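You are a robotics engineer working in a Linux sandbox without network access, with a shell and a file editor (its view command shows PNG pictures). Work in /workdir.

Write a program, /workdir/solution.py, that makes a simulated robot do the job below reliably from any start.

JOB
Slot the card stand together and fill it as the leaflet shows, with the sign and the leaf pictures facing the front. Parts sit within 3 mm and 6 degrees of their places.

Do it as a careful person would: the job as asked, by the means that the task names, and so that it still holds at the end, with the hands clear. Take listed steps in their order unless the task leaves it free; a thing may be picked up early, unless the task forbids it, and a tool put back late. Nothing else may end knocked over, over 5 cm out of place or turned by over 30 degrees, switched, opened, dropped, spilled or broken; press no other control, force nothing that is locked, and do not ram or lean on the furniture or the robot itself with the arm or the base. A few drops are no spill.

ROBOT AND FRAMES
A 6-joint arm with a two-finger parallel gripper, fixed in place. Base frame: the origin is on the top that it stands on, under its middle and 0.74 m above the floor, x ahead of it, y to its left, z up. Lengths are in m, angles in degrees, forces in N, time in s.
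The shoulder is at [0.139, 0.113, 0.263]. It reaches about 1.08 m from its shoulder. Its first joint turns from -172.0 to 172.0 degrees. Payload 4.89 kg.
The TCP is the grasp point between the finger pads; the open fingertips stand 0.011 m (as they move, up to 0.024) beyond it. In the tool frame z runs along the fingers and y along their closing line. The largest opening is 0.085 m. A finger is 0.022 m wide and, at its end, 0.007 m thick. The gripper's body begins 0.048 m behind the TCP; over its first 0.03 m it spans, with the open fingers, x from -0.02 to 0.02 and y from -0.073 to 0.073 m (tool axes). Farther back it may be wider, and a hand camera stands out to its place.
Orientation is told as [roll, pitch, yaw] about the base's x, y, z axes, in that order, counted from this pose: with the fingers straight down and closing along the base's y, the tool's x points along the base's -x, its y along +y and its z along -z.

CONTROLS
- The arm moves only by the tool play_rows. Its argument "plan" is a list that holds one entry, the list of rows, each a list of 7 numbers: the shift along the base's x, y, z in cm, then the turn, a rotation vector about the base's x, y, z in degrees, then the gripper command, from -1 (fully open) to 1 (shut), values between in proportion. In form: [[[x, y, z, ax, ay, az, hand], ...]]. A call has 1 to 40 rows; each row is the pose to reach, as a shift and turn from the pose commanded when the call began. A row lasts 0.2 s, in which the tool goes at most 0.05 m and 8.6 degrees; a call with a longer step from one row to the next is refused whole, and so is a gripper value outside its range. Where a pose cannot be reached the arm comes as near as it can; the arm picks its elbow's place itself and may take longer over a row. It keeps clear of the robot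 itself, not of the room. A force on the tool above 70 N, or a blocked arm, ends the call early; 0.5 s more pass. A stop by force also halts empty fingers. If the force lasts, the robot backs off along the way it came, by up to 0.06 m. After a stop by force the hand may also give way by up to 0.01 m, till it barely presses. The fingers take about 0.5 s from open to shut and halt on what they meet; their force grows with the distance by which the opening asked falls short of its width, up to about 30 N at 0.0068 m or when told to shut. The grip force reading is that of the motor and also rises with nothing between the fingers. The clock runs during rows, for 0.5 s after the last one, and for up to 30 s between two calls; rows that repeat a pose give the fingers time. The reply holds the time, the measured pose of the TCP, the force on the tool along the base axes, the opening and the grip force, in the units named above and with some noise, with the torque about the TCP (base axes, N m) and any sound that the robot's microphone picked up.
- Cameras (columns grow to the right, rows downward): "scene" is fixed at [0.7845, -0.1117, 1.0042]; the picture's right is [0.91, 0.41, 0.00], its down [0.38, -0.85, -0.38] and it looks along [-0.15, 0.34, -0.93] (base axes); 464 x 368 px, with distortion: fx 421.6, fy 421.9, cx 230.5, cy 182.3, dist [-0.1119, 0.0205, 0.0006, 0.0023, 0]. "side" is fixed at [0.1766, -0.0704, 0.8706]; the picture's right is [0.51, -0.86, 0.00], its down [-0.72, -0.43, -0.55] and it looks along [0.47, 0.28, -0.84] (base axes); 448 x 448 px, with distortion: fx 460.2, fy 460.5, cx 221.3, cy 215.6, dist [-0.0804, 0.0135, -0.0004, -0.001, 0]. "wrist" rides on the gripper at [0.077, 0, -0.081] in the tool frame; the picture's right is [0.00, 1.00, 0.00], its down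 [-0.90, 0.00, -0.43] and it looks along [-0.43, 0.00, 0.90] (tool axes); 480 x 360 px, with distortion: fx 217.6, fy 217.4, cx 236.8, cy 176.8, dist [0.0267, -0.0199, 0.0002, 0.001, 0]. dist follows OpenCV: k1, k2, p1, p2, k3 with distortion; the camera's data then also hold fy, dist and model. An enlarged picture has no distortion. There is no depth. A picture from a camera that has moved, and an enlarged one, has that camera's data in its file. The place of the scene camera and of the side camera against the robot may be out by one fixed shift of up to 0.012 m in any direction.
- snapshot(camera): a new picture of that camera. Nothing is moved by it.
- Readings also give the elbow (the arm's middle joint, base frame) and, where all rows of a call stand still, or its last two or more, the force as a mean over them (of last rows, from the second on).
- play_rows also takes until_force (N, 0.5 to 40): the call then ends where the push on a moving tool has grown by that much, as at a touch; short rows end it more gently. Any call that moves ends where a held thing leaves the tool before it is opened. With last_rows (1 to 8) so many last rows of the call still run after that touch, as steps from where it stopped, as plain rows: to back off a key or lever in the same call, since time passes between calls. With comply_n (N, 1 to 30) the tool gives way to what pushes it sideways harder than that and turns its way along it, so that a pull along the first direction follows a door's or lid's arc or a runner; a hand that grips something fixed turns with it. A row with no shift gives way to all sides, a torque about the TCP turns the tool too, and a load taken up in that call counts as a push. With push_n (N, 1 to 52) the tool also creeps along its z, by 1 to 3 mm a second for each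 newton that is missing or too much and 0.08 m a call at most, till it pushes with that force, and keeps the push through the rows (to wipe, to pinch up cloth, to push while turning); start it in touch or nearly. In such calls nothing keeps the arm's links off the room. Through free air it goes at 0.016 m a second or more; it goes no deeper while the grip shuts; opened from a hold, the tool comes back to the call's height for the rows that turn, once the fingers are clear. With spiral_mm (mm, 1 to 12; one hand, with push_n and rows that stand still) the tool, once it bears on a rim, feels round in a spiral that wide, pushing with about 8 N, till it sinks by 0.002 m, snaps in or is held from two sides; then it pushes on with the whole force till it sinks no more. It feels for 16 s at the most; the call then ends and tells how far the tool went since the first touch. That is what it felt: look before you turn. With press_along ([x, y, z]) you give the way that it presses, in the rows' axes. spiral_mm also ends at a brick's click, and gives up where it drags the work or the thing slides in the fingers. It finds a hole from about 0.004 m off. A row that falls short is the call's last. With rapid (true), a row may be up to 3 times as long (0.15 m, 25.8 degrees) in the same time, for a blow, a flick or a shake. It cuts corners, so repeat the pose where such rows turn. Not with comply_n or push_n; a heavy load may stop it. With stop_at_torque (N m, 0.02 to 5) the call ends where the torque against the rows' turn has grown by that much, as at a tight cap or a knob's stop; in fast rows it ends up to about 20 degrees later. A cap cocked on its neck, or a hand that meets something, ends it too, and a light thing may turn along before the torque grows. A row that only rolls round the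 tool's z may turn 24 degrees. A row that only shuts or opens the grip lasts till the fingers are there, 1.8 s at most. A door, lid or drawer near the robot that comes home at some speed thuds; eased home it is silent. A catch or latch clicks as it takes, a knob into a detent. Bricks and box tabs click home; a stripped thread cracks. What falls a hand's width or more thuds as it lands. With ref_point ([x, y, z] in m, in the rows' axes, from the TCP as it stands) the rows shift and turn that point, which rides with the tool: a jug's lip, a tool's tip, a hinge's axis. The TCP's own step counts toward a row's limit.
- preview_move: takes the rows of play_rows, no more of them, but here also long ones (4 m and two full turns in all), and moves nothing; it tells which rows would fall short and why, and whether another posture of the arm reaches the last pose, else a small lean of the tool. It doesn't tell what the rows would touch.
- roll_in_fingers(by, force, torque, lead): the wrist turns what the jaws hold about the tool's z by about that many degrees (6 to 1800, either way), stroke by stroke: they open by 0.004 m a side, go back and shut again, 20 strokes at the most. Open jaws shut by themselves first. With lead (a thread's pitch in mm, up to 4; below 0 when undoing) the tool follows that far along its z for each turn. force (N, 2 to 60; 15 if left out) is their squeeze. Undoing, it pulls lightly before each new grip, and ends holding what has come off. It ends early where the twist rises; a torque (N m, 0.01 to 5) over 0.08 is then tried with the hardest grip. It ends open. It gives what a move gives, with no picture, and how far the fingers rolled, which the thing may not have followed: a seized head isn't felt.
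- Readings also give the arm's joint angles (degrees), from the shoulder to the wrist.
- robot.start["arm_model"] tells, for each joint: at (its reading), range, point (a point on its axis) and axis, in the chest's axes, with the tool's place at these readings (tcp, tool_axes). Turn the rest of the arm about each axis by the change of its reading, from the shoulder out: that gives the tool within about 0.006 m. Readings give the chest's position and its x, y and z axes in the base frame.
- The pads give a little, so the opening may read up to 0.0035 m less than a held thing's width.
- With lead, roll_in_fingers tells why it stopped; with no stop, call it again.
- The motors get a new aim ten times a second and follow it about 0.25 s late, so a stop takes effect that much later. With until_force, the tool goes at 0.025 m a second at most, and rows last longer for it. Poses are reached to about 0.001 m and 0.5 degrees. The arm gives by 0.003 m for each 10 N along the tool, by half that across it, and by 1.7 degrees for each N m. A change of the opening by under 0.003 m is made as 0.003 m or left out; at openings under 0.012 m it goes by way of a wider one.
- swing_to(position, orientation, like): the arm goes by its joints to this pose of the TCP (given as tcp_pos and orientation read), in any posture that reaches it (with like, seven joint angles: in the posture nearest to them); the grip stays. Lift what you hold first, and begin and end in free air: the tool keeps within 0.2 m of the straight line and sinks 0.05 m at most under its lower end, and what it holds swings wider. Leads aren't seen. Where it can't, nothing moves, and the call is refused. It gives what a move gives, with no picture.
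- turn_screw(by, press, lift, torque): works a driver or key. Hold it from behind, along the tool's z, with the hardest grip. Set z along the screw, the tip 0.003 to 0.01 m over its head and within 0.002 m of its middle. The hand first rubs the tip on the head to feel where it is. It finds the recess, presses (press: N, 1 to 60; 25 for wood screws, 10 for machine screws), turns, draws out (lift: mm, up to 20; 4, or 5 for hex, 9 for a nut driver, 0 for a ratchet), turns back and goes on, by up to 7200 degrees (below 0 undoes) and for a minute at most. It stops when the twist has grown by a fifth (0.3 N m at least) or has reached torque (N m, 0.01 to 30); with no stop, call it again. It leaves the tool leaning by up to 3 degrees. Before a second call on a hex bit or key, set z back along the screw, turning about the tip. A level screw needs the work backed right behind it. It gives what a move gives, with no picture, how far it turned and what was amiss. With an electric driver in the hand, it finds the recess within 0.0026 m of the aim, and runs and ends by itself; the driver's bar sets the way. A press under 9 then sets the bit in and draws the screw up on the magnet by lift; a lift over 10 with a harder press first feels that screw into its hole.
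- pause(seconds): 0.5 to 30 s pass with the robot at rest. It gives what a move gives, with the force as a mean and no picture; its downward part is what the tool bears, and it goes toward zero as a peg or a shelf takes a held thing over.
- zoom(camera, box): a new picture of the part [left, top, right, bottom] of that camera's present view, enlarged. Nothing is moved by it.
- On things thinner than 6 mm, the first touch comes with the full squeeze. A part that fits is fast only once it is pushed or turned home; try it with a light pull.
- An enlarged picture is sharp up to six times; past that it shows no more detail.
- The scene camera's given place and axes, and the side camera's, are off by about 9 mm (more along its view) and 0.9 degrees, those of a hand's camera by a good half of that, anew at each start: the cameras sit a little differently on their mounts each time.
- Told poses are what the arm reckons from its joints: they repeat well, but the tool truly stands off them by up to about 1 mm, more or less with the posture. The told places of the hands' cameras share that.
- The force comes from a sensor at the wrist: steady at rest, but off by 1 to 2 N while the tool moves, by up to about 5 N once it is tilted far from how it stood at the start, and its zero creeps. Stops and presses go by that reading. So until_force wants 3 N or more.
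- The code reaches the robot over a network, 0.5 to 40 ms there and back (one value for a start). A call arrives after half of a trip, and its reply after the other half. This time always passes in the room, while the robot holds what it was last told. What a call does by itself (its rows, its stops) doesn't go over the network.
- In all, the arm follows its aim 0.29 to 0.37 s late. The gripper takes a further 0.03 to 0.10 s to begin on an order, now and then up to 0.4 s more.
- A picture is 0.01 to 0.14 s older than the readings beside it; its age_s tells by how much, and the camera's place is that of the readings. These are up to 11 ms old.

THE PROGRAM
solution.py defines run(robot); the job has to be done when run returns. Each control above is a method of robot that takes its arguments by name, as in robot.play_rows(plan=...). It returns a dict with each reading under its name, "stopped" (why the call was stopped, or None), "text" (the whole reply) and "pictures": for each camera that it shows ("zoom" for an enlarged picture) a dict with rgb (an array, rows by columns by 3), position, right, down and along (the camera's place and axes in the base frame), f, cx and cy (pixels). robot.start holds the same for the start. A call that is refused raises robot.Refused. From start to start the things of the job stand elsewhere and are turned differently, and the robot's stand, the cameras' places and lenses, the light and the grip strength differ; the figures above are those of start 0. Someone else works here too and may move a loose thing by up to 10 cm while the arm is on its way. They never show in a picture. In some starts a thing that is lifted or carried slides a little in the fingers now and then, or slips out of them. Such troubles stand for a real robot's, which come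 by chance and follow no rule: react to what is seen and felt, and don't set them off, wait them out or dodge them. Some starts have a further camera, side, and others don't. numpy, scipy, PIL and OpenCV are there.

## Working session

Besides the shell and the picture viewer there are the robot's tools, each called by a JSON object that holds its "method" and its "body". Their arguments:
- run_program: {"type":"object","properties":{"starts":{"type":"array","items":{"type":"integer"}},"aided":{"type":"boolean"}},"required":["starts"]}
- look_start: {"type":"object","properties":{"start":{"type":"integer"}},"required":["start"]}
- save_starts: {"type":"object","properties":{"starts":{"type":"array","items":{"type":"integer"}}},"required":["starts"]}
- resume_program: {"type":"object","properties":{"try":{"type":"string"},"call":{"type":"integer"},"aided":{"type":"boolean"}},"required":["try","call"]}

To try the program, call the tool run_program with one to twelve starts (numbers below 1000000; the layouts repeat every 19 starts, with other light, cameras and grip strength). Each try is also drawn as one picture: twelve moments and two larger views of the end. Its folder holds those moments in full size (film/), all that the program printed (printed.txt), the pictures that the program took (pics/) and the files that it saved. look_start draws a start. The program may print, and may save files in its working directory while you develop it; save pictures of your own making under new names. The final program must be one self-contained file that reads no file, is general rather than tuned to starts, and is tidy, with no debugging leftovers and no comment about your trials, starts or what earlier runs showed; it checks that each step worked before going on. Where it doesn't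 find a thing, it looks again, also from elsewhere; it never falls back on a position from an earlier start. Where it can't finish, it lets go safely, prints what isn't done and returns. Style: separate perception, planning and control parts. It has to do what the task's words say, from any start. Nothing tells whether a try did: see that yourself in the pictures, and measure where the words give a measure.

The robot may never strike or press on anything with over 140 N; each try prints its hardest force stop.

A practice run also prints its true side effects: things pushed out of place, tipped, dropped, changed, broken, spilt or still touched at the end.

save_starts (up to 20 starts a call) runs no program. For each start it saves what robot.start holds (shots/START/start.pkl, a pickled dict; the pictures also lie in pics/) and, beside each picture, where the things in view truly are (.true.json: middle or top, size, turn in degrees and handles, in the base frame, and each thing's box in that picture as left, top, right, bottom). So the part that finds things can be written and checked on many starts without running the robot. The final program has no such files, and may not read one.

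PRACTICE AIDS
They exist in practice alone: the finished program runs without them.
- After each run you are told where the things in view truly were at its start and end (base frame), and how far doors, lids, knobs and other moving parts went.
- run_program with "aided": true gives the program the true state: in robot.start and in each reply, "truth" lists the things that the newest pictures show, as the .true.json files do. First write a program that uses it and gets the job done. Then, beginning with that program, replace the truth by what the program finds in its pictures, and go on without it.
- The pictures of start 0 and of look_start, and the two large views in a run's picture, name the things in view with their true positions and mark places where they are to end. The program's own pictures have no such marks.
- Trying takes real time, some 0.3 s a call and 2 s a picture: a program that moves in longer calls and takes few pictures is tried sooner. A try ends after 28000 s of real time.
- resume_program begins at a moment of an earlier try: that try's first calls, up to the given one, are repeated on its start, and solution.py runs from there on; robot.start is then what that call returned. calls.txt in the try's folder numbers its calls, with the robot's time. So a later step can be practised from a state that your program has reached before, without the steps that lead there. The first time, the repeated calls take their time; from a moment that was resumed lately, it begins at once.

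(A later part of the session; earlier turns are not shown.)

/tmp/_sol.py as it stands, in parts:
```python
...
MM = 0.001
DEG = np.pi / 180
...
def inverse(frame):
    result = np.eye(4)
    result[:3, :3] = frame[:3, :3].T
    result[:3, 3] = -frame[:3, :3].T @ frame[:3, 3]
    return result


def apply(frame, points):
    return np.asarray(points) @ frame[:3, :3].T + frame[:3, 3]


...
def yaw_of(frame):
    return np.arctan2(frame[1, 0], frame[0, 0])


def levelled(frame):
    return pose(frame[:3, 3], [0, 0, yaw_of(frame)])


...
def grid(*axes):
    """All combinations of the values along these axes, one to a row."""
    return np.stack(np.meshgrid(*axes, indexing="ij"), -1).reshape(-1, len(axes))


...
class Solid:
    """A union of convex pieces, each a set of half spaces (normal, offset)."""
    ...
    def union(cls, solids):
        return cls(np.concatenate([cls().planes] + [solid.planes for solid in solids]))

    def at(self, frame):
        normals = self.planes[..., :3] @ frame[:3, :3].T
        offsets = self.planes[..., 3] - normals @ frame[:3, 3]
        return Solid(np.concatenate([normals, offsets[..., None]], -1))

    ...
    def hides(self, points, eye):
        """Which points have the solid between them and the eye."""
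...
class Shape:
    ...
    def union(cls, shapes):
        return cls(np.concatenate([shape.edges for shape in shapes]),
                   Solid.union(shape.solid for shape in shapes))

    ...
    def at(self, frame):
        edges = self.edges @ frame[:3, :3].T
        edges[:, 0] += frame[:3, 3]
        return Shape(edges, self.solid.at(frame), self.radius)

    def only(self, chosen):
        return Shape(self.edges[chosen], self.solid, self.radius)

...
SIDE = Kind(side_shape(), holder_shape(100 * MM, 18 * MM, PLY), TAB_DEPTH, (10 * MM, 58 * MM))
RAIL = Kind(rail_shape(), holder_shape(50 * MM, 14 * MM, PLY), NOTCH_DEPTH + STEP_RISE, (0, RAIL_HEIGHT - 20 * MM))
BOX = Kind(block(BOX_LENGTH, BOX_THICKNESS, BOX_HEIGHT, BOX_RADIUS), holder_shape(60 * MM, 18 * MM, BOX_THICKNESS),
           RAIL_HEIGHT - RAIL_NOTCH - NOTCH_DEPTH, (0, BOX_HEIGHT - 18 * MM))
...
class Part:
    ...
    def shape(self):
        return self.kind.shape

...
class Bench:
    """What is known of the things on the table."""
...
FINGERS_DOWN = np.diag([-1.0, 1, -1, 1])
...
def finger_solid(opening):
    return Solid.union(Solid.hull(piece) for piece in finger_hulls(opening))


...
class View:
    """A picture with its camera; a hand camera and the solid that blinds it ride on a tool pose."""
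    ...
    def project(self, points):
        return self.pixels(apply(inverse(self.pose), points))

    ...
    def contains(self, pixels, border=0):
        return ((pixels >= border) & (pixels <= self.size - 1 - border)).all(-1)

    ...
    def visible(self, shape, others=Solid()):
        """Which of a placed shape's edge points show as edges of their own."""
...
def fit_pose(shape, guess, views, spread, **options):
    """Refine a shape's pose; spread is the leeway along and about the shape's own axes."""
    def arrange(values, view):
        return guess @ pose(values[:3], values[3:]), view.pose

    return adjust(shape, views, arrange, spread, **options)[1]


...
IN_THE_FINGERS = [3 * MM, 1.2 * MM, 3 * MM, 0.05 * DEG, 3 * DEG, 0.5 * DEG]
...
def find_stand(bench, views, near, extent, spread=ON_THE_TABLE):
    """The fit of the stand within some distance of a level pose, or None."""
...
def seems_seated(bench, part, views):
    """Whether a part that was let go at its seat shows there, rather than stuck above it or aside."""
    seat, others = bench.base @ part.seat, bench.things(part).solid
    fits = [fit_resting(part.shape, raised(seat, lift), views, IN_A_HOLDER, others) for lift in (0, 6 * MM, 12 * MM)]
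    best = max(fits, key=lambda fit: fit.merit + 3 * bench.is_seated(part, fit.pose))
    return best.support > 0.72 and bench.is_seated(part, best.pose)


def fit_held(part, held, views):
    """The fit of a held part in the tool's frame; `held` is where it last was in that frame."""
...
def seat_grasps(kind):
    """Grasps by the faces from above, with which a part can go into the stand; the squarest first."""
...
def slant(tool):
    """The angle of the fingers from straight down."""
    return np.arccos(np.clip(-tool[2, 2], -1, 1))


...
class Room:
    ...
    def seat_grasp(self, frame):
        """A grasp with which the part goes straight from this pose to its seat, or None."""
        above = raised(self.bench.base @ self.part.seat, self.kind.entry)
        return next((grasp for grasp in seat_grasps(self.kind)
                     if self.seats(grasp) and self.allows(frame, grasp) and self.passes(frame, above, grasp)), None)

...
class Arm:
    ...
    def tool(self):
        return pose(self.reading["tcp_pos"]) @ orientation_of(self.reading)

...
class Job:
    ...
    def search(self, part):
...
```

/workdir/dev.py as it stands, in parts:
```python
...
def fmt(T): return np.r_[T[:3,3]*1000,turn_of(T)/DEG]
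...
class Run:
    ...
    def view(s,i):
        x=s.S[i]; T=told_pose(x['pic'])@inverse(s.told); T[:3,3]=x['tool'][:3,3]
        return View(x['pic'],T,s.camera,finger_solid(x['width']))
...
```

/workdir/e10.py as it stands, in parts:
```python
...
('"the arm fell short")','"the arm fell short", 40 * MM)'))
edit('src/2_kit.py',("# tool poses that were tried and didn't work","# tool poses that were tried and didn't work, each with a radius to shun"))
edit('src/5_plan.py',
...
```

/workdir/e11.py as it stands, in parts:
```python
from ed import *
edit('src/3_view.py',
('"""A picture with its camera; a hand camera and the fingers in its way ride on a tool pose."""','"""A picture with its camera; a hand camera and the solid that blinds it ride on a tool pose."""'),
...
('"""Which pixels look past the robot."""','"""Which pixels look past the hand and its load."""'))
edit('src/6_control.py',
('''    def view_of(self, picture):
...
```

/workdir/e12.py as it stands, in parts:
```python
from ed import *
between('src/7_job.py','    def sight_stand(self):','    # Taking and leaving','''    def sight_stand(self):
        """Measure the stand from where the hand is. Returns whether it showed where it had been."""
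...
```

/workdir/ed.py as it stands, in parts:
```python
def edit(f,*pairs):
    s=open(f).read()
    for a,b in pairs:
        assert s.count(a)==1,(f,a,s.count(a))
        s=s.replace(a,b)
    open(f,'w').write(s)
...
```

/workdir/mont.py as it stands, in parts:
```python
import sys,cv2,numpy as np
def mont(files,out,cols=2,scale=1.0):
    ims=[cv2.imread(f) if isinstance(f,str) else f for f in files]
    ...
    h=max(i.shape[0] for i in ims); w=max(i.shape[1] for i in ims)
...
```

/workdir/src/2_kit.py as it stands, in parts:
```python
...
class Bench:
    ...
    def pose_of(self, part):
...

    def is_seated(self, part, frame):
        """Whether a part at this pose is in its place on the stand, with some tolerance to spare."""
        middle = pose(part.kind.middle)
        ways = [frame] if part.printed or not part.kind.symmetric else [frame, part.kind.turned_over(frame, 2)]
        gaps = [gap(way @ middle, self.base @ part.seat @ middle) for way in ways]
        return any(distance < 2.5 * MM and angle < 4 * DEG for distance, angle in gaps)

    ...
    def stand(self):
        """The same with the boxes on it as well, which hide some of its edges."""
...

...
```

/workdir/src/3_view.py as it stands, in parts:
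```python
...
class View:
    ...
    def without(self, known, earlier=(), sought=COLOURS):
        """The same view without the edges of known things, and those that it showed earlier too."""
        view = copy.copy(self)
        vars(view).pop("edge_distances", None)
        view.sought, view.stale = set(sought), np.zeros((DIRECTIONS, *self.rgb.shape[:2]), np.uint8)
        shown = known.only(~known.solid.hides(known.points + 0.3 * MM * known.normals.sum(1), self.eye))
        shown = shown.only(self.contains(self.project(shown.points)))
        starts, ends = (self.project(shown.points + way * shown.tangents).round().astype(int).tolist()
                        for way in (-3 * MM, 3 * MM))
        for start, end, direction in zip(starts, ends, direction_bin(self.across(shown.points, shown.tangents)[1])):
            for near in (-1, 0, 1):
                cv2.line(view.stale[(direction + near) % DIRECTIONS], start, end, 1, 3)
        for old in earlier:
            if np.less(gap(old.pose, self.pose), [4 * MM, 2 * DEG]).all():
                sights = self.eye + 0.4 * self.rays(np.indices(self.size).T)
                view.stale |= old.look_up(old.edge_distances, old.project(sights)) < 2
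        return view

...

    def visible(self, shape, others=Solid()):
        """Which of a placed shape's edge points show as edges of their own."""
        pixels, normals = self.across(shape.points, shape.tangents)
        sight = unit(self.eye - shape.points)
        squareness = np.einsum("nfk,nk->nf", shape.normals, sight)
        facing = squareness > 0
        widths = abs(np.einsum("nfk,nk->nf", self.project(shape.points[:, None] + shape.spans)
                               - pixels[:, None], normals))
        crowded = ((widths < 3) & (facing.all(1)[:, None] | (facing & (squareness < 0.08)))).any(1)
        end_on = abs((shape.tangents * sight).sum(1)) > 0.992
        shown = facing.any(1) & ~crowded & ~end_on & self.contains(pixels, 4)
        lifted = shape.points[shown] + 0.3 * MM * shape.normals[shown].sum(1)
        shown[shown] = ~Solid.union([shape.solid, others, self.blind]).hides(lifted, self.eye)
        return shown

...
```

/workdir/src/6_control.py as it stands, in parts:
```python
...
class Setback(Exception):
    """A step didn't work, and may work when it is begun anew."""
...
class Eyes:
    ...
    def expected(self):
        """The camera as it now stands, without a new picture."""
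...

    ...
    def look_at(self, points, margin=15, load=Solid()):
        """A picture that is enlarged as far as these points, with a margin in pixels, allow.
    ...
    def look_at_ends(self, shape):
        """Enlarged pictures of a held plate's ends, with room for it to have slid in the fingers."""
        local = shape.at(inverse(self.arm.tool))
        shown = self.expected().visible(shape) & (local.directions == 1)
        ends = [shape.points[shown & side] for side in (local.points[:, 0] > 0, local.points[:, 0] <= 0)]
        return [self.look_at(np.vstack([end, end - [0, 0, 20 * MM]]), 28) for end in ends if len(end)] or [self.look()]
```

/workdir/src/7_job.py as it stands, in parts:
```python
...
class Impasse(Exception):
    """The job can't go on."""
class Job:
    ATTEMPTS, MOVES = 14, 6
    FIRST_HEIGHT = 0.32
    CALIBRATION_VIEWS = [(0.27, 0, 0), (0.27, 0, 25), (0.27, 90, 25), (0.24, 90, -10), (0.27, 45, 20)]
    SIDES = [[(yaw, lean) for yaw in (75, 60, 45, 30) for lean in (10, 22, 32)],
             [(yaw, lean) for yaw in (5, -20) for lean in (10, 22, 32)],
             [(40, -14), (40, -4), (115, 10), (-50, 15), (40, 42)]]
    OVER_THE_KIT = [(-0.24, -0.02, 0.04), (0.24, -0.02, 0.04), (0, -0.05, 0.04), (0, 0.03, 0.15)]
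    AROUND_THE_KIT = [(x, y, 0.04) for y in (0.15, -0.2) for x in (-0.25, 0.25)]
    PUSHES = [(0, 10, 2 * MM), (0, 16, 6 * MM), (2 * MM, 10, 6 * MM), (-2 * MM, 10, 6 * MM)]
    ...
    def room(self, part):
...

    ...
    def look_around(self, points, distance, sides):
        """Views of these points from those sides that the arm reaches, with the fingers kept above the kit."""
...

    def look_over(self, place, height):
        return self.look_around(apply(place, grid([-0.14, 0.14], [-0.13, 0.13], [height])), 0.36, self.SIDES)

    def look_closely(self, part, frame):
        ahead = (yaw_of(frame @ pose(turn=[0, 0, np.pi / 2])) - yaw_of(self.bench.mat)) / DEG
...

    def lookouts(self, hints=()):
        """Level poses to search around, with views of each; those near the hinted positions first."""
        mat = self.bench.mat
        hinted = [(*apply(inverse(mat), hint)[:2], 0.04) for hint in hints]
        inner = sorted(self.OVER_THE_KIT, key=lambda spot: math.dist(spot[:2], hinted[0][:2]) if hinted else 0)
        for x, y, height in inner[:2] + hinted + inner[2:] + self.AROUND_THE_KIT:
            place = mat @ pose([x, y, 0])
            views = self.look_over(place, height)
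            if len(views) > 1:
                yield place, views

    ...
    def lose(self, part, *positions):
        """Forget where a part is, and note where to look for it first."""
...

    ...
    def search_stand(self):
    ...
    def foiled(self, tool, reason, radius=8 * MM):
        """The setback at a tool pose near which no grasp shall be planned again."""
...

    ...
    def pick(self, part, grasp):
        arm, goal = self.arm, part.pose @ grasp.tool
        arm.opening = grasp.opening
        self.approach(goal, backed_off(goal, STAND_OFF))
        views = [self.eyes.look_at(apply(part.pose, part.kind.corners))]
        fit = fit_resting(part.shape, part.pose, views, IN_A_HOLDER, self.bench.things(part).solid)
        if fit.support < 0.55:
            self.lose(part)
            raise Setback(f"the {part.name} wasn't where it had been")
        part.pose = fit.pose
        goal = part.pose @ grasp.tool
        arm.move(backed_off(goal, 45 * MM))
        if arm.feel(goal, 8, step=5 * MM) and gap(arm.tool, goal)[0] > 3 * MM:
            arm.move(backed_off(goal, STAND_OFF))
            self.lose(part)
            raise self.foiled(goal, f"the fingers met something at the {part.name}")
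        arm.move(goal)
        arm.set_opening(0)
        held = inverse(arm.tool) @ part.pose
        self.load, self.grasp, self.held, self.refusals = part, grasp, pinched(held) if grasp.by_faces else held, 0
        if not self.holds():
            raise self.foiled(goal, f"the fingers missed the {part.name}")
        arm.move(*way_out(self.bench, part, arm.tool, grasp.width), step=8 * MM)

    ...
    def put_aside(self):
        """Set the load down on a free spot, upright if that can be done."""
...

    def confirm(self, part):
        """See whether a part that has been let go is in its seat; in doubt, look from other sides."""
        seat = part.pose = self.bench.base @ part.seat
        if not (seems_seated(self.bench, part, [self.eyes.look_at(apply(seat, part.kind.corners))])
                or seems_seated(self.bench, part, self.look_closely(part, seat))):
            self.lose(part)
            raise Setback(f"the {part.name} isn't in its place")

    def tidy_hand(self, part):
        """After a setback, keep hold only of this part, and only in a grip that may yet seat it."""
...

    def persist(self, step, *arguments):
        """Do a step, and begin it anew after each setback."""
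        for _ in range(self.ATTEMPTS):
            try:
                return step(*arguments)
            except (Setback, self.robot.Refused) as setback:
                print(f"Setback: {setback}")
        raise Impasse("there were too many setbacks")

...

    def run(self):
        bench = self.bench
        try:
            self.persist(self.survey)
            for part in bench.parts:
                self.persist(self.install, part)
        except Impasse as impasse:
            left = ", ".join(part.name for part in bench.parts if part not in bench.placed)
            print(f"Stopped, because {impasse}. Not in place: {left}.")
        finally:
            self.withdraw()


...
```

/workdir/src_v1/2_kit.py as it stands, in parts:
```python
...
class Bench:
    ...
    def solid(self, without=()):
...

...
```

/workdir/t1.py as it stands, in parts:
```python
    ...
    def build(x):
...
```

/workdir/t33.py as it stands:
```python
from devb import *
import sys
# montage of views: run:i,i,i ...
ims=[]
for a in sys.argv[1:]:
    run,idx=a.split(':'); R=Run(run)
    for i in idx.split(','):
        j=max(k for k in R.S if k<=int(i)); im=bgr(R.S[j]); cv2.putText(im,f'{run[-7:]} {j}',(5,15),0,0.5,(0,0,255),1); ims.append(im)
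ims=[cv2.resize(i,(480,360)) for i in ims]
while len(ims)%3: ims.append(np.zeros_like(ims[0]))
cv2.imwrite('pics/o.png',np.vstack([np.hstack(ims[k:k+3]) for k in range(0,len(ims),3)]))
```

```bash
cd /workdir && cat rec.py; cat t57.py; cat dev.py; cat devb.py; ls runs | tail -30
```

```text
# ---- development recorder ----
import pickle as _pk, time as _tm, traceback as _tb
_LOG=[]; _TR=open('trace.txt','w')
np.set_printoptions(precision=2,suppress=True,linewidth=200)
def _f(T): return str(np.r_[T[:3,3]*1000,turn_of(T)/DEG])
def _t(*a): print(f'[{len(_LOG)-1}]',*a,file=_TR,flush=True)
class _Rec:
    def __init__(s, robot):
        s._r=robot; s.start=robot.start; s.Refused=robot.Refused; _LOG.append(('start',{},robot.start))
    def __getattr__(s,n):
        def call(**k):
            r=getattr(s._r,n)(**k); _LOG.append((n,k,r))
            if r.get('stopped') and 'as much as was asked' not in r['stopped']: _t('   STOP',r['stopped'][:150],r.get('tcp_pos'),r.get('force'),r.get('width'))
            for key in r:
                if 'sound' in key or 'hear' in key: _t('   SOUND',key,r[key])
            return r
        return call
def _wrap(owner,name,post=None,pre=None):
    d=globals() if owner is None else None
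    if (name not in d) if owner is None else not hasattr(owner,name): return
    fn=d[name] if owner is None else getattr(owner,name)
    def w(*a,**k):
        c=pre(*a,**k) if pre else None
        try: r=fn(*a,**k)
        except Exception as e:
            _t(name,'RAISED',repr(e)); raise
        if post: post(r,c,*a,**k)
        return r
    if owner is None: d[name]=w
    else: setattr(owner,name,w)
def _ff(f): return 'None' if f is None else f'{f.support:.2f}/{f.count}/{f.merit:.0f}'
_wrap(None,'calibrate',lambda r,c,*a:(np.save('cal.npy',[r[0],r[1].pose]),_t('calibrate',(r[0][:3,3]*1000).round(1),_f(r[1].pose),_ff(r[1]))))
_wrap(None,'find_stand',lambda r,c,b,v,near,ext,*a,**k:_t('  stand',ext,_ff(r),'' if r is None else _f(inverse(near)@r.pose)))
_wrap(None,'fit_held',lambda r,c,p,h,v:_t('  held',_ff(r),len(v),_f(inverse(h)@r.pose)))
def _rel(b,T): return 'None' if T is None else _f(inverse(b.base)@T)
def _att(k,T): return f'c={apply(T,k.middle)*1000} up={T[2,:3]} yaw={yaw_of(T)/DEG:.0f}'
_wrap(None,'find_delivered',lambda r,c,b,p,*a:r is not None and _t('delivered',p.name,_rel(b,r)))
for _n in ('find_fallen','refit_fallen'): _wrap(None,_n,(lambda n:lambda r,c,b,p,*a:(_t('  ',n,p.name,_ff(r),'' if r is None else _att(p.kind,r.pose),f'{_tm.process_time()-c:.0f}s')))(_n),lambda b,p,*a:(_dump(b,p,a),_tm.process_time())[1])
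_DUMP=[]
def _dump(b,p,a):
    _DUMP.append(dict(i=len(_LOG)-1,base=b.base,poses=[q.pose for q in b.parts],placed=len(b.placed),homes=[([SIDE,RAIL,BOX].index(k),T) for k,T in b.holders],part=b.parts.index(p),arg=[x for x in a if isinstance(x,np.ndarray)]))
_wrap(None,'next_move',lambda r,c,k,b,p:_t('  MOVE',None if r is None else (r[0].name,'faces' if r[1].by_faces else 'edges',round(r[1].width*1000),'slants',round(slant(r[0].pose@r[1].tool)/DEG),round(slant(r[2]@r[1].tool)/DEG),'area',round(grip_area(r[0].kind,r[1])*1e6),_att(r[0].kind,inverse(b.base)@r[2])),f'{_tm.process_time()-c:.0f}s'),lambda k,b,p:(_dump(b,p,()),_tm.process_time())[1])
_wrap(Job,'pick',lambda r,c,j,p,g:_t('  picked w',j.arm.width,_f(inverse(c)@p.pose)),lambda j,p,g:(_t('==',p.name,(g.tool[:3,3]*1000).round(),round(slant(g.tool)/DEG)),p.pose)[1])
_wrap(Job,'insert',lambda r,c,j:_t('  insert',len(_LOG)-c,_f(inverse(j.bench.base@j.load.seat)@j.arm.tool@j.held),j.arm.reading['force']),lambda j:len(_LOG))
_wrap(None,'seems_seated',lambda r,c,b,p,v:_t('  seated',r,len(v)))
_wrap(Room,'shove',lambda r,c,*a:_t('  SHOVE',None if r is None else (_f(r[0]),(r[1]-r[0])[:3,3]*1000)))
_wrap(Job,'let_go',None,lambda j:_t('  let go',j.arm.width,'' if j.load is None else _att(j.load.kind,j.arm.tool@j.held),j.arm.reading['force']))
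_fs=fit_resting
def fit_resting(*a,**k):
    import sys
    r=_fs(*a,**k); n=sys._getframe(1).f_code.co_name
    if n not in('<listcomp>','fit_all'): _t('    fit',n,_ff(r),_f(inverse(a[1])@r.pose) if n=='seems_seated' else '')
    return r
for _n in ('install','survey'): _wrap(Job,_n)
_run=run
def run(robot):
    r=_Rec(robot); t=_tm.process_time()
    try: _run(r)
    except Exception: _t(_tb.format_exc()); print(_tb.format_exc()[-400:])
    finally:
        _pk.dump(_LOG,open('log.pkl','wb')); _pk.dump(_DUMP,open('dump.pkl','wb')); print('cpu',round(_tm.process_time()-t),'calls',len(_LOG))
from devb import *
import sys,re
R=Run('030_start60'); last=None
for k in sorted(R.S):
    T=[x for x in (R.S[k]['truth'] or []) if 'red card' in x['name']]
    if k>225 and T and T[0]['centre']!=last: last=T[0]['centre']; print(k,last,R.tool(k)[:3,3])
import glob,collections
S=collections.defaultdict(list)
for f in sorted(glob.glob('runs/0[12]*/trace.txt')):
    if f<'runs/013': continue
    t=open(f).read().split('\n'); seen=set()
    for i,l in enumerate(t):
        m=re.search(r'== (.*) \[',l)
        if m and i+1<len(t):
            first=m.group(1) not in seen; seen.add(m.group(1))
            n=re.search(r'fit pick (\S+)/(\d+)',t[i+1])
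            if n: S[first].append((float(n.group(1)),int(n.group(2)),f[5:16],m.group(1),l[:6]))
for k in S:
    v=sorted(S[k]); print(k,len(v),np.percentile([x[0] for x in v],[1,5,10,25,50])); print(*v[:14],sep='\n')
import glob,pickle,cv2,numpy as np,os
np.set_printoptions(precision=2,suppress=True,linewidth=170)
_src=''.join(open(f).read() for f in sorted(glob.glob('/workdir/src/[0-9]*.py')))
open('/tmp/_sol.py','w').write(_src)
exec(compile(_src,'/tmp/_sol.py','exec'))
from mont import mont
def overlay(view,placed,others=Solid(),scale=2,img=None,col=(0,255,0)):
    im=cv2.resize(view.rgb[:,:,::-1],None,fx=scale,fy=scale,interpolation=cv2.INTER_CUBIC) if img is None else img
    s=view.visible(placed,others)
    if s.any():
        px,n=view.across(placed.points[s],placed.tangents[s]); o=view.find_edges(px,n,2.5)
        for p,k in zip(px,o):
            cv2.circle(im,tuple(int(v) for v in ((p+.5)*scale-.5)*16),20,col if abs(k)<1.2 else (0,0,255),-1,cv2.LINE_AA,4)
    return im
def fmt(T): return np.r_[T[:3,3]*1000,turn_of(T)/DEG]
def tool_of(l):
    T=np.eye(4); T[:3,:3]=l['R']; T[:3,3]=l['p']; return T
def load(run): return pickle.load(open(f'/workdir/runs/{run}/log.pkl','rb'))
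def shots(run):
    out=[]; last=None
    for i,(n,k,r) in enumerate(load(run)):
        if 'tcp_pos' in r: last=r
        if n in('snapshot','zoom'):
            out.append(dict(i=i,cam=k['camera'],box=k.get('box'),pic=list(r['pictures'].values())[0],tool=pose(last['tcp_pos'])@orientation_of(last),width=last['width'],truth=r.get('truth')))
    return out
def bgr(s): return s['pic']['rgb'][:,:,::-1].copy()
def pv(t): return pose(np.array(t[:3])*MM,np.array(t[3:])*DEG)
class Run:
    def __init__(s,run):
        import re
        s.L=load(run); s.S={x['i']:x for x in shots(run)}; st=s.L[0][2]
        s.told=inverse(pose(st['tcp_pos'])@orientation_of(st))@told_pose(st['pictures']['wrist']); s.camera=s.told
        s.trace=open(f'/workdir/runs/{run}/trace.txt').read()
        if os.path.exists(f'/workdir/runs/{run}/cal.npy'): s.camera,s.base=np.load(f'/workdir/runs/{run}/cal.npy')
    def view(s,i):
        x=s.S[i]; T=told_pose(x['pic'])@inverse(s.told); T[:3,3]=x['tool'][:3,3]
        return View(x['pic'],T,s.camera,finger_solid(x['width']))
    def tool(s,i):
        while 'tcp_pos' not in s.L[i][2]: i-=1
        return pose(s.L[i][2]['tcp_pos'])@orientation_of(s.L[i][2])
    def truth(s,i):
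        while not s.L[i][2].get('truth'): i-=1
        return s.L[i][2]['truth']
from dev import *
import time
def nominal(R,placed=0):
    b=Bench(); b.base=b.mat=R.base
    for p,(x,y,a) in zip(b.parts,[(-135,-24,90),(-190,-24,90),(-295,-150,0),(-295,-90,0),(-295,-30,0),(-295,30,0),(-295,90,0),(305,-93,0),(165,37,0),(165,-93,0),(305,37,0)]):
        p.pose=b.base@pv([x,y,0,0,0,a]); b.holders.append((p.kind,p.pose))
    b.placed=b.parts[:placed]
    return b,Kinematics(R.L[0][2])
def dumped(run):
    return pickle.load(open(f'/workdir/runs/{run}/dump.pkl','rb'))
def _home(e):
    for k in (SIDE,RAIL,BOX):
        if len(k.holder.points)==len(e):
            A,B=k.holder.points,e[:,0]; r,err=Rotation.align_vectors(B-B.mean(0),A-A.mean(0))
            if err<1e-4: T=pose(turn=r.as_rotvec()); T[:3,3]=B.mean(0)-r.apply(A.mean(0)); return k,T
def bench_of(R,d):
    b=Bench(); b.base=d['base']; b.mat=R.base
    for p,T in zip(b.parts,d['poses']): p.pose=T
    b.placed=b.parts[:d['placed']]; b.holders=[([SIDE,RAIL,BOX][k],T) for k,T in d['homes']] if 'homes' in d else [_home(e) for e,s in d['holders']]
    return b,b.parts[d['part']]
def show_move(b,r):
    return None if r is None else (r[0].name,'faces' if r[1].by_faces else 'edges',round(r[1].width*1000),round(slant(r[0].pose@r[1].tool)/DEG),round(slant(r[2]@r[1].tool)/DEG),round(grip_area(r[0].kind,r[1])*1e6),apply(inverse(b.base)@r[2],r[0].kind.middle)*1000,r[2][2,:3])
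022_start38
022_start39
022_start40
022_start41
022_start42
022_start43
023_start41
024_start41
025_start41
026_start41
027_start44
027_start45
027_start46
027_start47
027_start48
027_start49
028_start50
028_start51
028_start52
028_start53
028_start54
028_start55
029_start56
029_start57
029_start58
029_start59
030_start60
030_start61
030_start62
030_start63
```

```bash
cd /workdir && cat > t57.py <<'EOF'
import glob,collections,re,numpy as np
S=collections.defaultdict(list)
for f in sorted(glob.glob('runs/0[123]*/trace.txt')):
    if f<'runs/013': continue
    t=open(f).read().split('\n'); seen=set()
    for i,l in enumerate(t):
        m=re.search(r'== (.*) \[',l)
        if m and i+1<len(t):
            first=m.group(1) not in seen; seen.add(m.group(1))
            n=re.search(r'fit pick ([\d.]+)/(\d+)',t[i+1])
            if n: S[first].append((float(n.group(1)),int(n.group(2)),f[5:16],m.group(1),l[:6],t[i+2][:90]))
for k in S:
    v=sorted(S[k]); print(k,len(v),np.percentile([x[0] for x in v],[1,5,10,25,50])); print(*v[:16],sep='\n')
EOF
python t57.py; python t33.py 030_start62:299 && grep -n "yellow" -A12 runs/030_start62/trace.txt | sed -n 1,80p
```

```text
True 497 [0.46  0.838 0.88  0.93  1.   ]
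(0.28, 27, '029_start58', 'sign rail', '[93] =', '[95] pick RAISED Setback("the sign rail wasn\'t where it had been")')
(0.35, 40, '030_start61', 'plain rail 4', '[170] ', '[172] pick RAISED Setback("the plain rail 4 wasn\'t where it had been")')
(0.4, 27, '029_start57', 'plain rail 1', '[100] ', '[102] pick RAISED Setback("the plain rail 1 wasn\'t where it had been")')
(0.43, 23, '029_start56', 'plain rail 3', '[170] ', '[172] pick RAISED Setback("the plain rail 3 wasn\'t where it had been")')
(0.46, 29, '030_start63', 'purple card box', '[288] ', '[290] pick RAISED Setback("the purple card box wasn\'t where it had been")')
(0.46, 53, '029_start56', 'right stepped side', '[43] =', '[45] pick RAISED Setback("the right stepped side wasn\'t where it had been")')
(0.47, 17, '029_start58', 'plain rail 1', '[130] ', '[132] pick RAISED Setback("the plain rail 1 wasn\'t where it had been")')
(0.49, 31, '029_start59', 'plain rail 4', '[160] ', '[162] pick RAISED Setback("the plain rail 4 wasn\'t where it had been")')
(0.5, 29, '030_start60', 'sign rail', '[81] =', '[83] pick RAISED Setback("the sign rail wasn\'t where it had been")')
(0.5, 67, '030_start63', 'right stepped side', '[43] =', '[45] pick RAISED Setback("the right stepped side wasn\'t where it had been")')
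(0.52, 54, '030_start61', 'green card box', '[255] ', '[257] pick RAISED Setback("the green card box wasn\'t where it had been")')
(0.53, 51, '030_start60', 'purple card box', '[300] ', '[302] pick RAISED Setback("the purple card box wasn\'t where it had been")')
(0.54, 29, '017_start37', 'green card box', '[94] =', '[96] pick RAISED Setback("the green card box wasn\'t where it had been")')
(0.54, 53, '029_start57', 'green card box', '[256] ', '[258] pick RAISED Setback("the green card box wasn\'t where it had been")')
(0.64, 24, '030_start62', 'plain rail 3', '[153] ', '[160]   picked w 0.0061 [ 3.41  3.18 -0.05 -0.06 -0.03 -2.14]')
(0.67, 66, '030_start62', 'red card box', '[267] ', '[274]   picked w 0.0148 [-8.74  3.89 -0.77 -0.22 -0.03 -2.68]')
False 323 [0.6522 0.811  0.87   0.95   0.99  ]
(0.32, 61, '014_start28', 'left stepped side', '[112] ', '[114] pick RAISED Setback("the left stepped side wasn\'t where it had been")')
(0.41, 42, '028_start54', 'red card box', '[339] ', '[341] pick RAISED Setback("the red card box wasn\'t where it had been")')
(0.6, 44, '028_start54', 'red card box', '[317] ', "[323] pick RAISED Setback('the fingers missed the red card box')")
(0.65, 52, '028_start54', 'red card box', '[295] ', "[301] pick RAISED Setback('the fingers missed the red card box')")
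(0.66, 61, '028_start52', 'green card box', '[744] ', "[750] pick RAISED Setback('the fingers missed the green card box')")
(0.7, 76, '022_start40', 'green card box', '[300] ', "[306] pick RAISED Setback('the fingers missed the green card box')")
(0.71, 28, '014_start27', 'sign rail', '[94] =', '[101]   picked w 0.0061 [-5.13  0.03  0.01  0.02 -0.   -0.06]')
(0.71, 65, '016_start32', 'red card box', '[287] ', '[294]   picked w 0.0767 [ 0.34  0.16 -0.37  0.63  0.69 -0.01]')
(0.72, 29, '028_start54', 'red card box', '[251] ', "[257] pick RAISED Setback('the fingers missed the red card box')")
(0.74, 84, '016_start33', 'left stepped side', '[88] =', '[95]   picked w 0.006 [-0.44 -1.38 -0.43 -0.74 -0.3  -0.11]')
(0.75, 68, '028_start52', 'green card box', '[722] ', "[728] pick RAISED Setback('the fingers missed the green card box')")
(0.76, 199, '014_start28', 'left stepped side', '[91] =', '[98]   picked w 0.0626 [ 0.14 -0.53 -0.42 -0.58  0.06 -0.05]')
(0.79, 182, '014_start26', 'right stepped side', '[104] ', '[111]   picked w 0.0612 [-0.02 -0.11  0.01 -0.22 -0.04  0.05]')
(0.79, 235, '015_start34', 'left stepped side', '[87] =', '[94]   picked w 0.0627 [ 0.37 -0.03  0.84 -0.09  0.03 -0.04]')
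(0.8, 129, '017_start34', 'plain rail 3', '[241] ', '[248]   picked w 0.06 [-0.35  0.33 -0.43 -0.76  0.2  -0.01]')
(0.81, 83, '022_start39', 'right stepped side', '[117] ', '[124]   picked w 0.0061 [ 0.46 -0.23 -0.59  0.36 -0.07 -0.03]')
15:[25] delivered yellow card box [165.28  37.28   0.04   0.15  -0.11   0.09]
16-[25] delivered green card box [165.34 -92.57   0.14   0.2   -0.06  -0.04]
17-[25] delivered purple card box [305.36  36.78   0.07  -0.27  -0.07   0.21]
18-[43] delivered plain rail 4 [-295.56   90.17    0.51   -0.15   -0.13    0.  ]
19-[43] MOVED s right stepped side [ 0.31 30.    0.    0.    0.    9.03]
20-[43] == right stepped side [10.  0. 82.] 0
21-[45]     fit pick 0.89/185/18 
22-[50]   picked w 0.0061 [-0.44 -0.04  0.75 -0.09  0.07  0.01]
23-[52]   stand 0 None 
24-[58]   stand 0.2 0.99/410/16 [  0.11 -30.27   0.98  -0.13   0.08  -0.04]
25-[62]   held 0.76/113/14 2 [ 1.84  0.57  0.06  0.01 -1.37 -0.33]
26-[63]   stand 0 0.98/133/18 [-0.34  0.13 -1.   -0.01 -0.01  0.06]
27-[68]   insert 5 [ 0.41 -0.3   0.9   0.01 -0.38  0.28] [-0.4, -0.2, 0.4]
--
140:[288] == yellow card box [24.  0. 84.] 0
141-[290]     fit pick 1.00/52/11 
142-[295]   picked w 0.0148 [-0.25  0.56 -0.74 -0.04 -0.01  0.46]
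143-[297]   stand 0 0.90/447/20 [ 0.18 -0.15  0.55 -0.08 -0.13  0.04]
144-[299]   held 1.00/16/8 1 [ 8.23  0.49 -5.77  0.   -2.65 -0.08]
145-[300]   stand 0 0.86/438/18 [ 0.09  0.15 -0.13 -0.05 -0.09 -0.01]
146-[305]   insert 5 [ 0.5   0.13 -4.41  0.2  -0.06  0.  ] [0.2, -0.2, 1.5]
147-[305]   let go 0.0148 c=[ 624.56 -329.47  134.65] up=[0. 0. 1.] yaw=-44 [0.2, -0.2, 1.5]
148-[308]     fit seems_seated 1.00/56/14 [-6.18  0.11 -0.13 -0.   -0.04 -0.21]
149-[308]     fit seems_seated 0.97/54/7 [-5.82  0.12 -0.5  -0.01 -0.11 -0.18]
150-[308]     fit seems_seated 0.72/36/4 [-5.75  0.35 -0.01  0.09 -0.05  0.82]
151-[308]   seated False 1
152-[316]     fit seems_seated 1.00/325/20 [-6.5  -0.35 -0.49 -0.09 -0.08 -0.11]
--
156:[316] install RAISED Setback("the yellow card box isn't in its place")
157:[322]    find_fallen yellow card box 0.72/142/10 c=[ 622.15 -330.29  139.25] up=[ 0.   -0.04  1.  ] yaw=-44 7s
158:[330]    refit_fallen yellow card box 1.00/255/26 c=[ 619.41 -324.87  138.9 ] up=[0. 0. 1.] yaw=-45 3s
159:[330] == yellow card box [ 0.  0. 84.] 0
160-[332]     fit pick 1.00/92/25 
161-[337]   picked w 0.0148 [-0.09 -0.12  0.04 -0.18  0.02  0.07]
162-[339]   stand 0 0.80/450/14 [-0.13 -0.31  0.08 -0.06 -0.08  0.01]
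163-[342]   held 0.91/74/22 2 [ 0.29  0.44 -2.26 -0.    0.04 -0.26]
164-[343]   stand 0 0.80/426/15 [-0.17  0.24  0.26  0.   -0.07 -0.02]
165-[348]   insert 5 [ 0.27 -0.11 -2.72  0.1  -0.13 -0.06] [1.4, -0.9, 1.3]
166-[348]   let go 0.0148 c=[ 623.99 -329.24  136.68] up=[0. 0. 1.] yaw=-44 [1.4, -0.9, 1.3]
167-[351]     fit seems_seated 1.00/99/24 [ 0.96 -0.51 -0.1  -0.21 -0.13 -0.12]
168-[351]     fit seems_seated 0.96/95/18 [ 0.54 -0.41 -2.57 -0.15 -0.17 -0.1 ]
169-[351]     fit seems_seated 0.62/70/7 [ 0.78 -0.43 -1.02 -0.6   0.04  0.13]
170-[351]   seated True 1
171-[351] MOVED s green card box [-1.3  -9.92  0.    0.    0.    2.08]
```

View /workdir/pics/o.png

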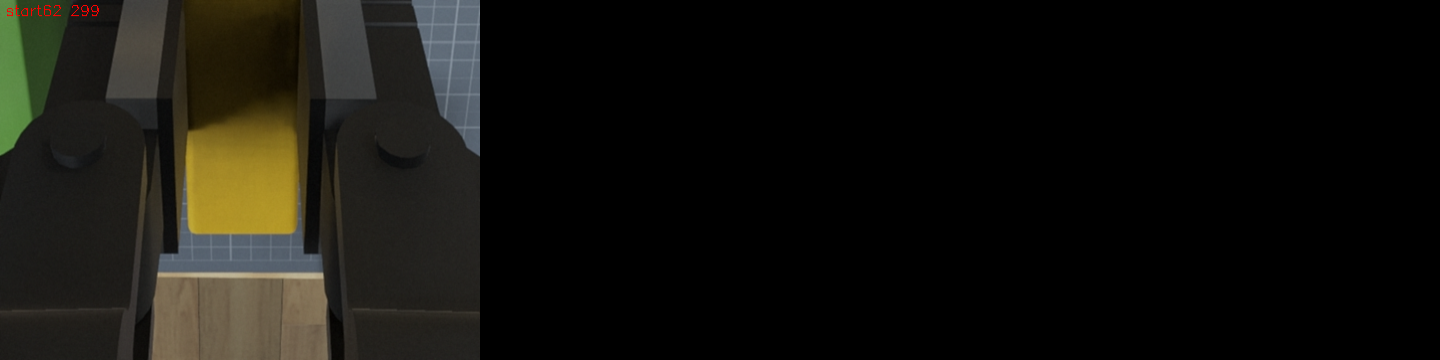

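```bash
cd /workdir && cp -r src src_v3 && cat > t58.py <<'EOF'
from devb import *
R=Run('030_start62'); b=Bench(); p=b.parts[8]
v=R.view(299)
for g in seat_grasps(BOX):
    if abs(g.tool[0,3]-0.024)<1e-3 and slant(g.tool)<0.01:
        held=inverse(g.tool); print('grasp',fmt(g.tool))
        st=R.L[0][2]['pictures']['wrist']
        e=View(st,v.tool,R.camera,finger_solid(0.0148))
        sh=p.shape.at(v.tool@held); loc=p.shape.at(held)
        s=e.visible(sh)&(loc.directions==1); print((loc.points[s]*1000).round(1))
        f=fit_held(p,held,[v]); print(f.support,f.count,f.merit,fmt(inverse(held)@f.pose))
        f=fit_pose(p.shape.at(held),v.tool,[v],IN_THE_FINGERS,reaches=(1.8*MM,0.8*MM)); print('prior',f.support,f.count,f.merit,fmt(inverse(v.tool)@f.pose))
EOF
python t58.py; grep -h "held" runs/0[23]*/trace.txt | awk '{print $4}' | sort | uniq -c
```

```text
grasp [ 24.     0.    83.86   0.   180.     0.  ]
[[-30.   -6.    5.9]
 [-30.   -2.    5.9]
 [-30.    2.    5.9]
 [-30.    6.    5.9]]
0.8666666666666667 13 5.362630445672644 [ 1.98  0.5  -0.73  0.   -0.33 -0.06]
prior 0.8666666666666667 13 5.362630445672644 [-1.49  0.48  0.59 -0.   -0.33  0.06]
grasp [ 24.     0.    83.86 180.    -0.     0.  ]
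[[30.   6.  83.9]
 [30.   2.  83.9]
 [30.  -2.  83.9]
 [30.  -6.  83.9]
 [30.   6.   5.9]
 [30.   2.   5.9]
 [30.  -2.   5.9]
 [30.  -6.   5.9]]
0.7777777777777778 14 4.292447997370227 [ 2.34 -0.25 -3.08 -0.   -1.56 -0.2 ]
prior 0.7777777777777778 14 4.292447997370227 [ 0.05  0.33  2.45 -0.    1.56  0.2 ]
     88 1
    272 2
     17 Setback('stopped
     19 in
```

```bash
cd /workdir && cat > t59.py <<'EOF'
from devb import *
R=Run('030_start62'); st=R.L[0][2]['pictures']['wrist']
def box(view,points,margin):
    pixels = np.clip(view.project(points), 0, view.size)
    low, high = pixels.min(0) - margin, pixels.max(0) + margin
    return round(1/np.clip(((high - low) / view.size).max(), 1 / 5, 0.95),1)
for name,k in (('side',SIDE),('rail',RAIL),('box',BOX)):
    for g in seat_grasps(k)[:14]:
        T=FINGERS_DOWN; e=View(st,T,R.camera,finger_solid(g.width)); held=inverse(g.tool)
        sh=k.shape.at(T@held); loc=k.shape.at(held)
        vis=e.visible(sh)
        ins=e.contains(e.project(sh.points),4)&~Solid.union([sh.solid,e.blind]).hides(sh.points+0.3*MM*sh.normals.sum(1),e.eye)
        out=[]
        for m in (vis,ins):
            m=m&(loc.directions==1)
            ends=[sh.points[m&s] for s in (loc.points[:,0]>0,loc.points[:,0]<=0)]
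            out.append([(len(x),float(box(e,np.vstack([x,x-[0,0,0.02]]),28))) if len(x) else None for x in ends])
        print(name,(g.tool[:3,3]*1000).round(),round(slant(g.tool)/DEG),round(yaw_of(g.tool)/DEG),out)
EOF
python t59.py; grep -h -E "==|held" runs/0[23]*/trace.txt | awk '/==/{n=$0; sub(/^[^ ]* == /,"",n)} /held/&&$4==1{print n}' | sed 's/[0-9] \[/ [/' | sort | uniq -c | sort -rn | head -12
```

```text
side [10.  0. 82.] 0 180 [[(36, 1.7), (4, 4.2)], [(56, 1.6), (8, 4.2)]]
side [10.  0. 82.] 0 0 [[(12, 1.7), (12, 3.9)], [(24, 1.7), (24, 3.9)]]
side [-2.  0. 82.] 0 180 [[(36, 1.9), (12, 3.2)], [(48, 1.9), (16, 3.2)]]
side [22.  0. 82.] 0 180 [[(44, 1.4), None], [(60, 1.4), None]]
side [22.  0. 82.] 0 0 [[(16, 1.6), (12, 4.2)], [(24, 1.6), (24, 4.2)]]
side [-2.  0. 82.] 0 0 [[(12, 2.2), (8, 4.3)], [(32, 1.7), (16, 4.3)]]
side [ 7.  0. 83.] 8 180 [[(40, 1.5), (4, 4.3)], [(56, 1.5), (4, 4.3)]]
side [13. -0. 83.] 8 0 [[(12, 1.4), None], [(12, 1.4), None]]
side [-14.   0.  82.] 0 180 [[(32, 2.2), (8, 4.0)], [(40, 2.2), (16, 3.0)]]
side [34.  0. 82.] 0 180 [[(48, 1.1), None], [(68, 1.1), None]]
side [-14.   0.  82.] 0 0 [[(32, 1.7), None], [(40, 1.7), (16, 4.2)]]
side [34.  0. 82.] 0 0 [[(8, 1.7), None], [(8, 1.7), None]]
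side [ 4.  0. 84.] 14 180 [[(40, 1.4), (8, 3.6)], [(52, 1.4), (8, 3.6)]]
side [16. -0. 84.] 14 0 [[(12, 1.2), None], [(12, 1.2), None]]
rail [ 0.  0. 64.] 0 180 [[(12, 4.3), None], [(12, 4.3), None]]
rail [ 0.  0. 64.] 0 0 [[(12, 4.3), None], [(12, 4.3), None]]
rail [-12.   0.  64.] 0 180 [[(12, 3.8), None], [(12, 3.8), None]]
rail [12.  0. 64.] 0 180 [[(8, 5.0), (4, 4.3)], [(12, 5.0), (4, 4.3)]]
rail [12.  0. 64.] 0 0 [[(12, 3.8), None], [(12, 3.8), None]]
rail [-12.   0.  64.] 0 0 [[(8, 5.0), (4, 4.3)], [(12, 5.0), (4, 4.3)]]
rail [-3.  0. 65.] 8 180 [[(12, 3.5), (4, 4.5)], [(12, 3.5), (4, 4.5)]]
rail [ 3. -0. 65.] 8 0 [[(12, 3.5), (4, 4.5)], [(12, 3.5), (4, 4.5)]]
rail [-24.   0.  64.] 0 180 [[(12, 3.4), None], [(12, 3.4), None]]
rail [24.  0. 64.] 0 180 [[(8, 4.8), (4, 4.4)], [(8, 4.8), (4, 4.4)]]
rail [-24.   0.  64.] 0 0 [[(8, 4.8), (4, 4.4)], [(8, 4.8), (4, 4.4)]]
rail [24.  0. 64.] 0 0 [[(12, 3.4), None], [(12, 3.4), None]]
rail [-6.  0. 66.] 14 180 [[(12, 3.0), (4, 4.6)], [(12, 3.0), (4, 4.6)]]
rail [ 6. -0. 66.] 14 0 [[(12, 3.0), (4, 4.6)], [(12, 3.0), (4, 4.6)]]
box [ 0.  0. 84.] 0 180 [[(8, 4.1), (4, 4.4)], [(8, 4.1), (4, 4.4)]]
box [ 0.  0. 84.] 0 0 [[(8, 4.1), (4, 4.4)], [(8, 4.1), (4, 4.4)]]
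box [-12.   0.  84.] 0 180 [[(8, 3.6), None], [(8, 3.6), None]]
box [12.  0. 84.] 0 180 [[(8, 4.8), (4, 4.4)], [(8, 4.8), (4, 4.4)]]
box [12.  0. 84.] 0 0 [[(8, 3.6), None], [(8, 3.6), None]]
box [-12.   0.  84.] 0 0 [[(8, 4.8), (4, 4.4)], [(8, 4.8), (4, 4.4)]]
box [-3.  0. 85.] 8 180 [[(8, 3.3), (4, 4.5)], [(8, 3.3), (4, 4.5)]]
box [ 3. -0. 85.] 8 0 [[(8, 3.3), (4, 4.5)], [(8, 3.3), (4, 4.5)]]
box [-24.   0.  84.] 0 180 [[(8, 3.3), None], [(8, 3.3), None]]
box [24.  0. 84.] 0 180 [[None, (4, 4.4)], [(8, 5.0), (4, 4.4)]]
box [-24.   0.  84.] 0 0 [[None, (4, 4.4)], [(8, 5.0), (4, 4.4)]]
box [24.  0. 84.] 0 0 [[(8, 3.3), None], [(8, 3.3), None]]
box [-6.  0. 86.] 14 180 [[(8, 2.9), (4, 4.6)], [(8, 2.9), (4, 4.6)]]
box [ 6. -0. 86.] 14 0 [[(8, 2.9), (4, 4.6)], [(8, 2.9), (4, 4.6)]]
     60 plain rail  [ 0.  0. 64.] 0
     16 sign rail [ 0.  0. 64.] 0
      1 yellow card box [33.  0. 85.] 8
      1 yellow card box [24.  0. 84.] 0
      1 sign rail [57.  0. 68.] 15
      1 sign rail [-62.   0.  68.] 15
      1 red card box [-5.  0. 85.] 45
      1 red card box [ 0.  0. 84.] 0
      1 purple card box [11.  0. 84.] 0
      1 plain rail  [33.  0. 65.] 8
      1 plain rail  [12.  0. 64.] 0
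      1 plain rail  [-34.   0.  64.] 60
```

```bash
cd /workdir && cat > e13.py <<'EOF'
from ed import *
edit('src/3_view.py',
('''        shown = known.only(~known.solid.hides(known.points + 0.3 * MM * known.normals.sum(1), self.eye))
        shown = shown.only(self.contains(self.project(shown.points)))
''','''        shown = known.only(self.in_sight(known))
'''),
('''    def visible(self, shape, others=Solid()):
        """Which of a placed shape's edge points show as edges of their own."""
''','''    def in_sight(self, shape, others=Solid()):
        """Which of a placed shape's edge points lie in the picture with nothing in front of them."""
        shown = self.contains(self.project(shape.points), 4)
        lifted = shape.points[shown] + 0.3 * MM * shape.normals[shown].sum(1)
        shown[shown] = ~Solid.union([shape.solid, others, self.blind]).hides(lifted, self.eye)
        return shown

    def visible(self, shape, others=Solid()):
        """Which of these also show as edges of their own."""
'''),
('''        shown = facing.any(1) & ~crowded & ~end_on & self.contains(pixels, 4)
        lifted = shape.points[shown] + 0.3 * MM * shape.normals[shown].sum(1)
        shown[shown] = ~Solid.union([shape.solid, others, self.blind]).hides(lifted, self.eye)
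''','''        shown = facing.any(1) & ~crowded & ~end_on
        shown[shown] = self.in_sight(shape.only(shown), others)
'''))
edit('src/6_control.py',('self.expected().visible(shape)','self.expected().in_sight(shape)'))
edit('src/7_job.py',
('''    def look_over(self, place, height):
        return self.look_around(apply(place, grid([-0.14, 0.14], [-0.13, 0.13], [height])), 0.36, self.SIDES)

''',''),
('''            views = self.look_over(place, height)
''','''            views = self.look_around(apply(place, grid([-0.14, 0.14], [-0.13, 0.13], [height])), 0.36, self.SIDES)
'''),
('''        if fit.support < 0.55:
            self.lose(part)
            raise Setback(f"the {part.name} wasn't where it had been")
''','''        if fit.support < 0.7:
            self.lose(part)
            raise self.foiled(goal, f"the {part.name} wasn't where it had been")
'''),
('''    def confirm(self, part):
        """See whether a part that has been let go is in its seat; in doubt, look from other sides."""
        seat = part.pose = self.bench.base @ part.seat
        if not (seems_seated(self.bench, part, [self.eyes.look_at(apply(seat, part.kind.corners))])
                or seems_seated(self.bench, part, self.look_closely(part, seat))):
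            self.lose(part)
''','''    def sits(self, part, views):
        """Whether a part is in its seat; where these views leave a doubt, look closely from several sides."""
        seat = self.bench.base @ part.seat
        return seems_seated(self.bench, part, views) or seems_seated(self.bench, part, self.look_closely(part, seat))

    def confirm(self, part):
        part.pose = self.bench.base @ part.seat
        if not self.sits(part, [self.eyes.look_at(apply(part.pose, part.kind.corners))]):
            self.lose(part)
'''),
('''    def persist(self, step, *arguments):''','''    def take_off(self, part):
        """Take a part that was put on the stand off again, and leave it on the board."""
        self.tidy_hand(None)
        if part.pose is None:
            self.search(part)
        if self.bench.is_seated(part, part.pose):
            grasp = self.room(part).seat_grasp(part.pose)
            if grasp is None:
                raise Impasse(f"the hand can't get at the {part.name}")
            self.pick(part, grasp)
            self.put_aside()

    def review(self):
        """The first part of the finished stand that has been knocked out of its seat, or None."""
        bench = self.bench
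        points = apply(bench.base, np.vstack([part.shape.at(part.seat).points for part in bench.parts]))
        views = self.look_around(points, 0.3, self.SIDES)
        fit = find_stand(bench, views, bench.base, 0)
        if fit is None:
            self.search_stand()
            raise Setback("the stand wasn't where it had been")
        bench.base = levelled(fit.pose)
        return next((part for part in bench.parts if not self.sits(part, views)), None)

    def persist(self, step, *arguments):'''),
('''    def run(self):
        bench = self.bench
        try:
            self.persist(self.survey)
            for part in bench.parts:
                self.persist(self.install, part)
''','''    def build(self):
        """Put the parts on in their order. Where one ends out of place, go back to it and on from there."""
        bench = self.bench
        for rounds_left in reversed(range(self.ROUNDS)):
            for part in bench.parts[len(bench.placed):]:
                self.persist(self.install, part)
            amiss = self.persist(self.review)
            if amiss is None:
                return
            print(f"Setback: the {amiss.name} was knocked out of its place")
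            while rounds_left and bench.placed[-1] is not amiss:
                self.persist(self.take_off, bench.unplace(bench.placed[-1]))
            self.lose(bench.unplace(amiss))
        raise Impasse("a part didn't stay in its place")

    def run(self):
        bench = self.bench
        try:
            self.persist(self.survey)
            self.build()
'''),
('ATTEMPTS, MOVES = 14, 6','ROUNDS, ATTEMPTS, MOVES = 3, 14, 6'))
edit('src/2_kit.py',
('''    def is_seated(self, part, frame):''','''    def unplace(self, part):
        """Count a part as loose again, at the pose that it has on the stand."""
        part.pose = self.pose_of(part)
        self.placed.remove(part)
        return part

    def is_seated(self, part, frame):'''))
EOF
python e13.py && sed -i "s/for _n in ('install','survey'): _wrap(Job,_n)/for _n in ('install','survey','take_off'): _wrap(Job,_n)\n_wrap(Job,'review',lambda r,c,j:_t('REVIEW',r and r.name),lambda j:(_t('review begins'),np.save('endbase.npy',j.bench.base)))/" rec.py && ./build.sh rec.py && cat tr.sh
```

```text
2314 solution.py
#!/bin/bash
grep -v "delivered\|  stand 0\|fit seems\|seated True\|  held 0.[89]\|  held 1\|fit pick 0.[89]\|fit pick 1\|picked w\|  insert [0-9]\|  let go\|RAISED Setback('dropped\|SOUND" runs/$1/trace.txt | cut -c1-170
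```

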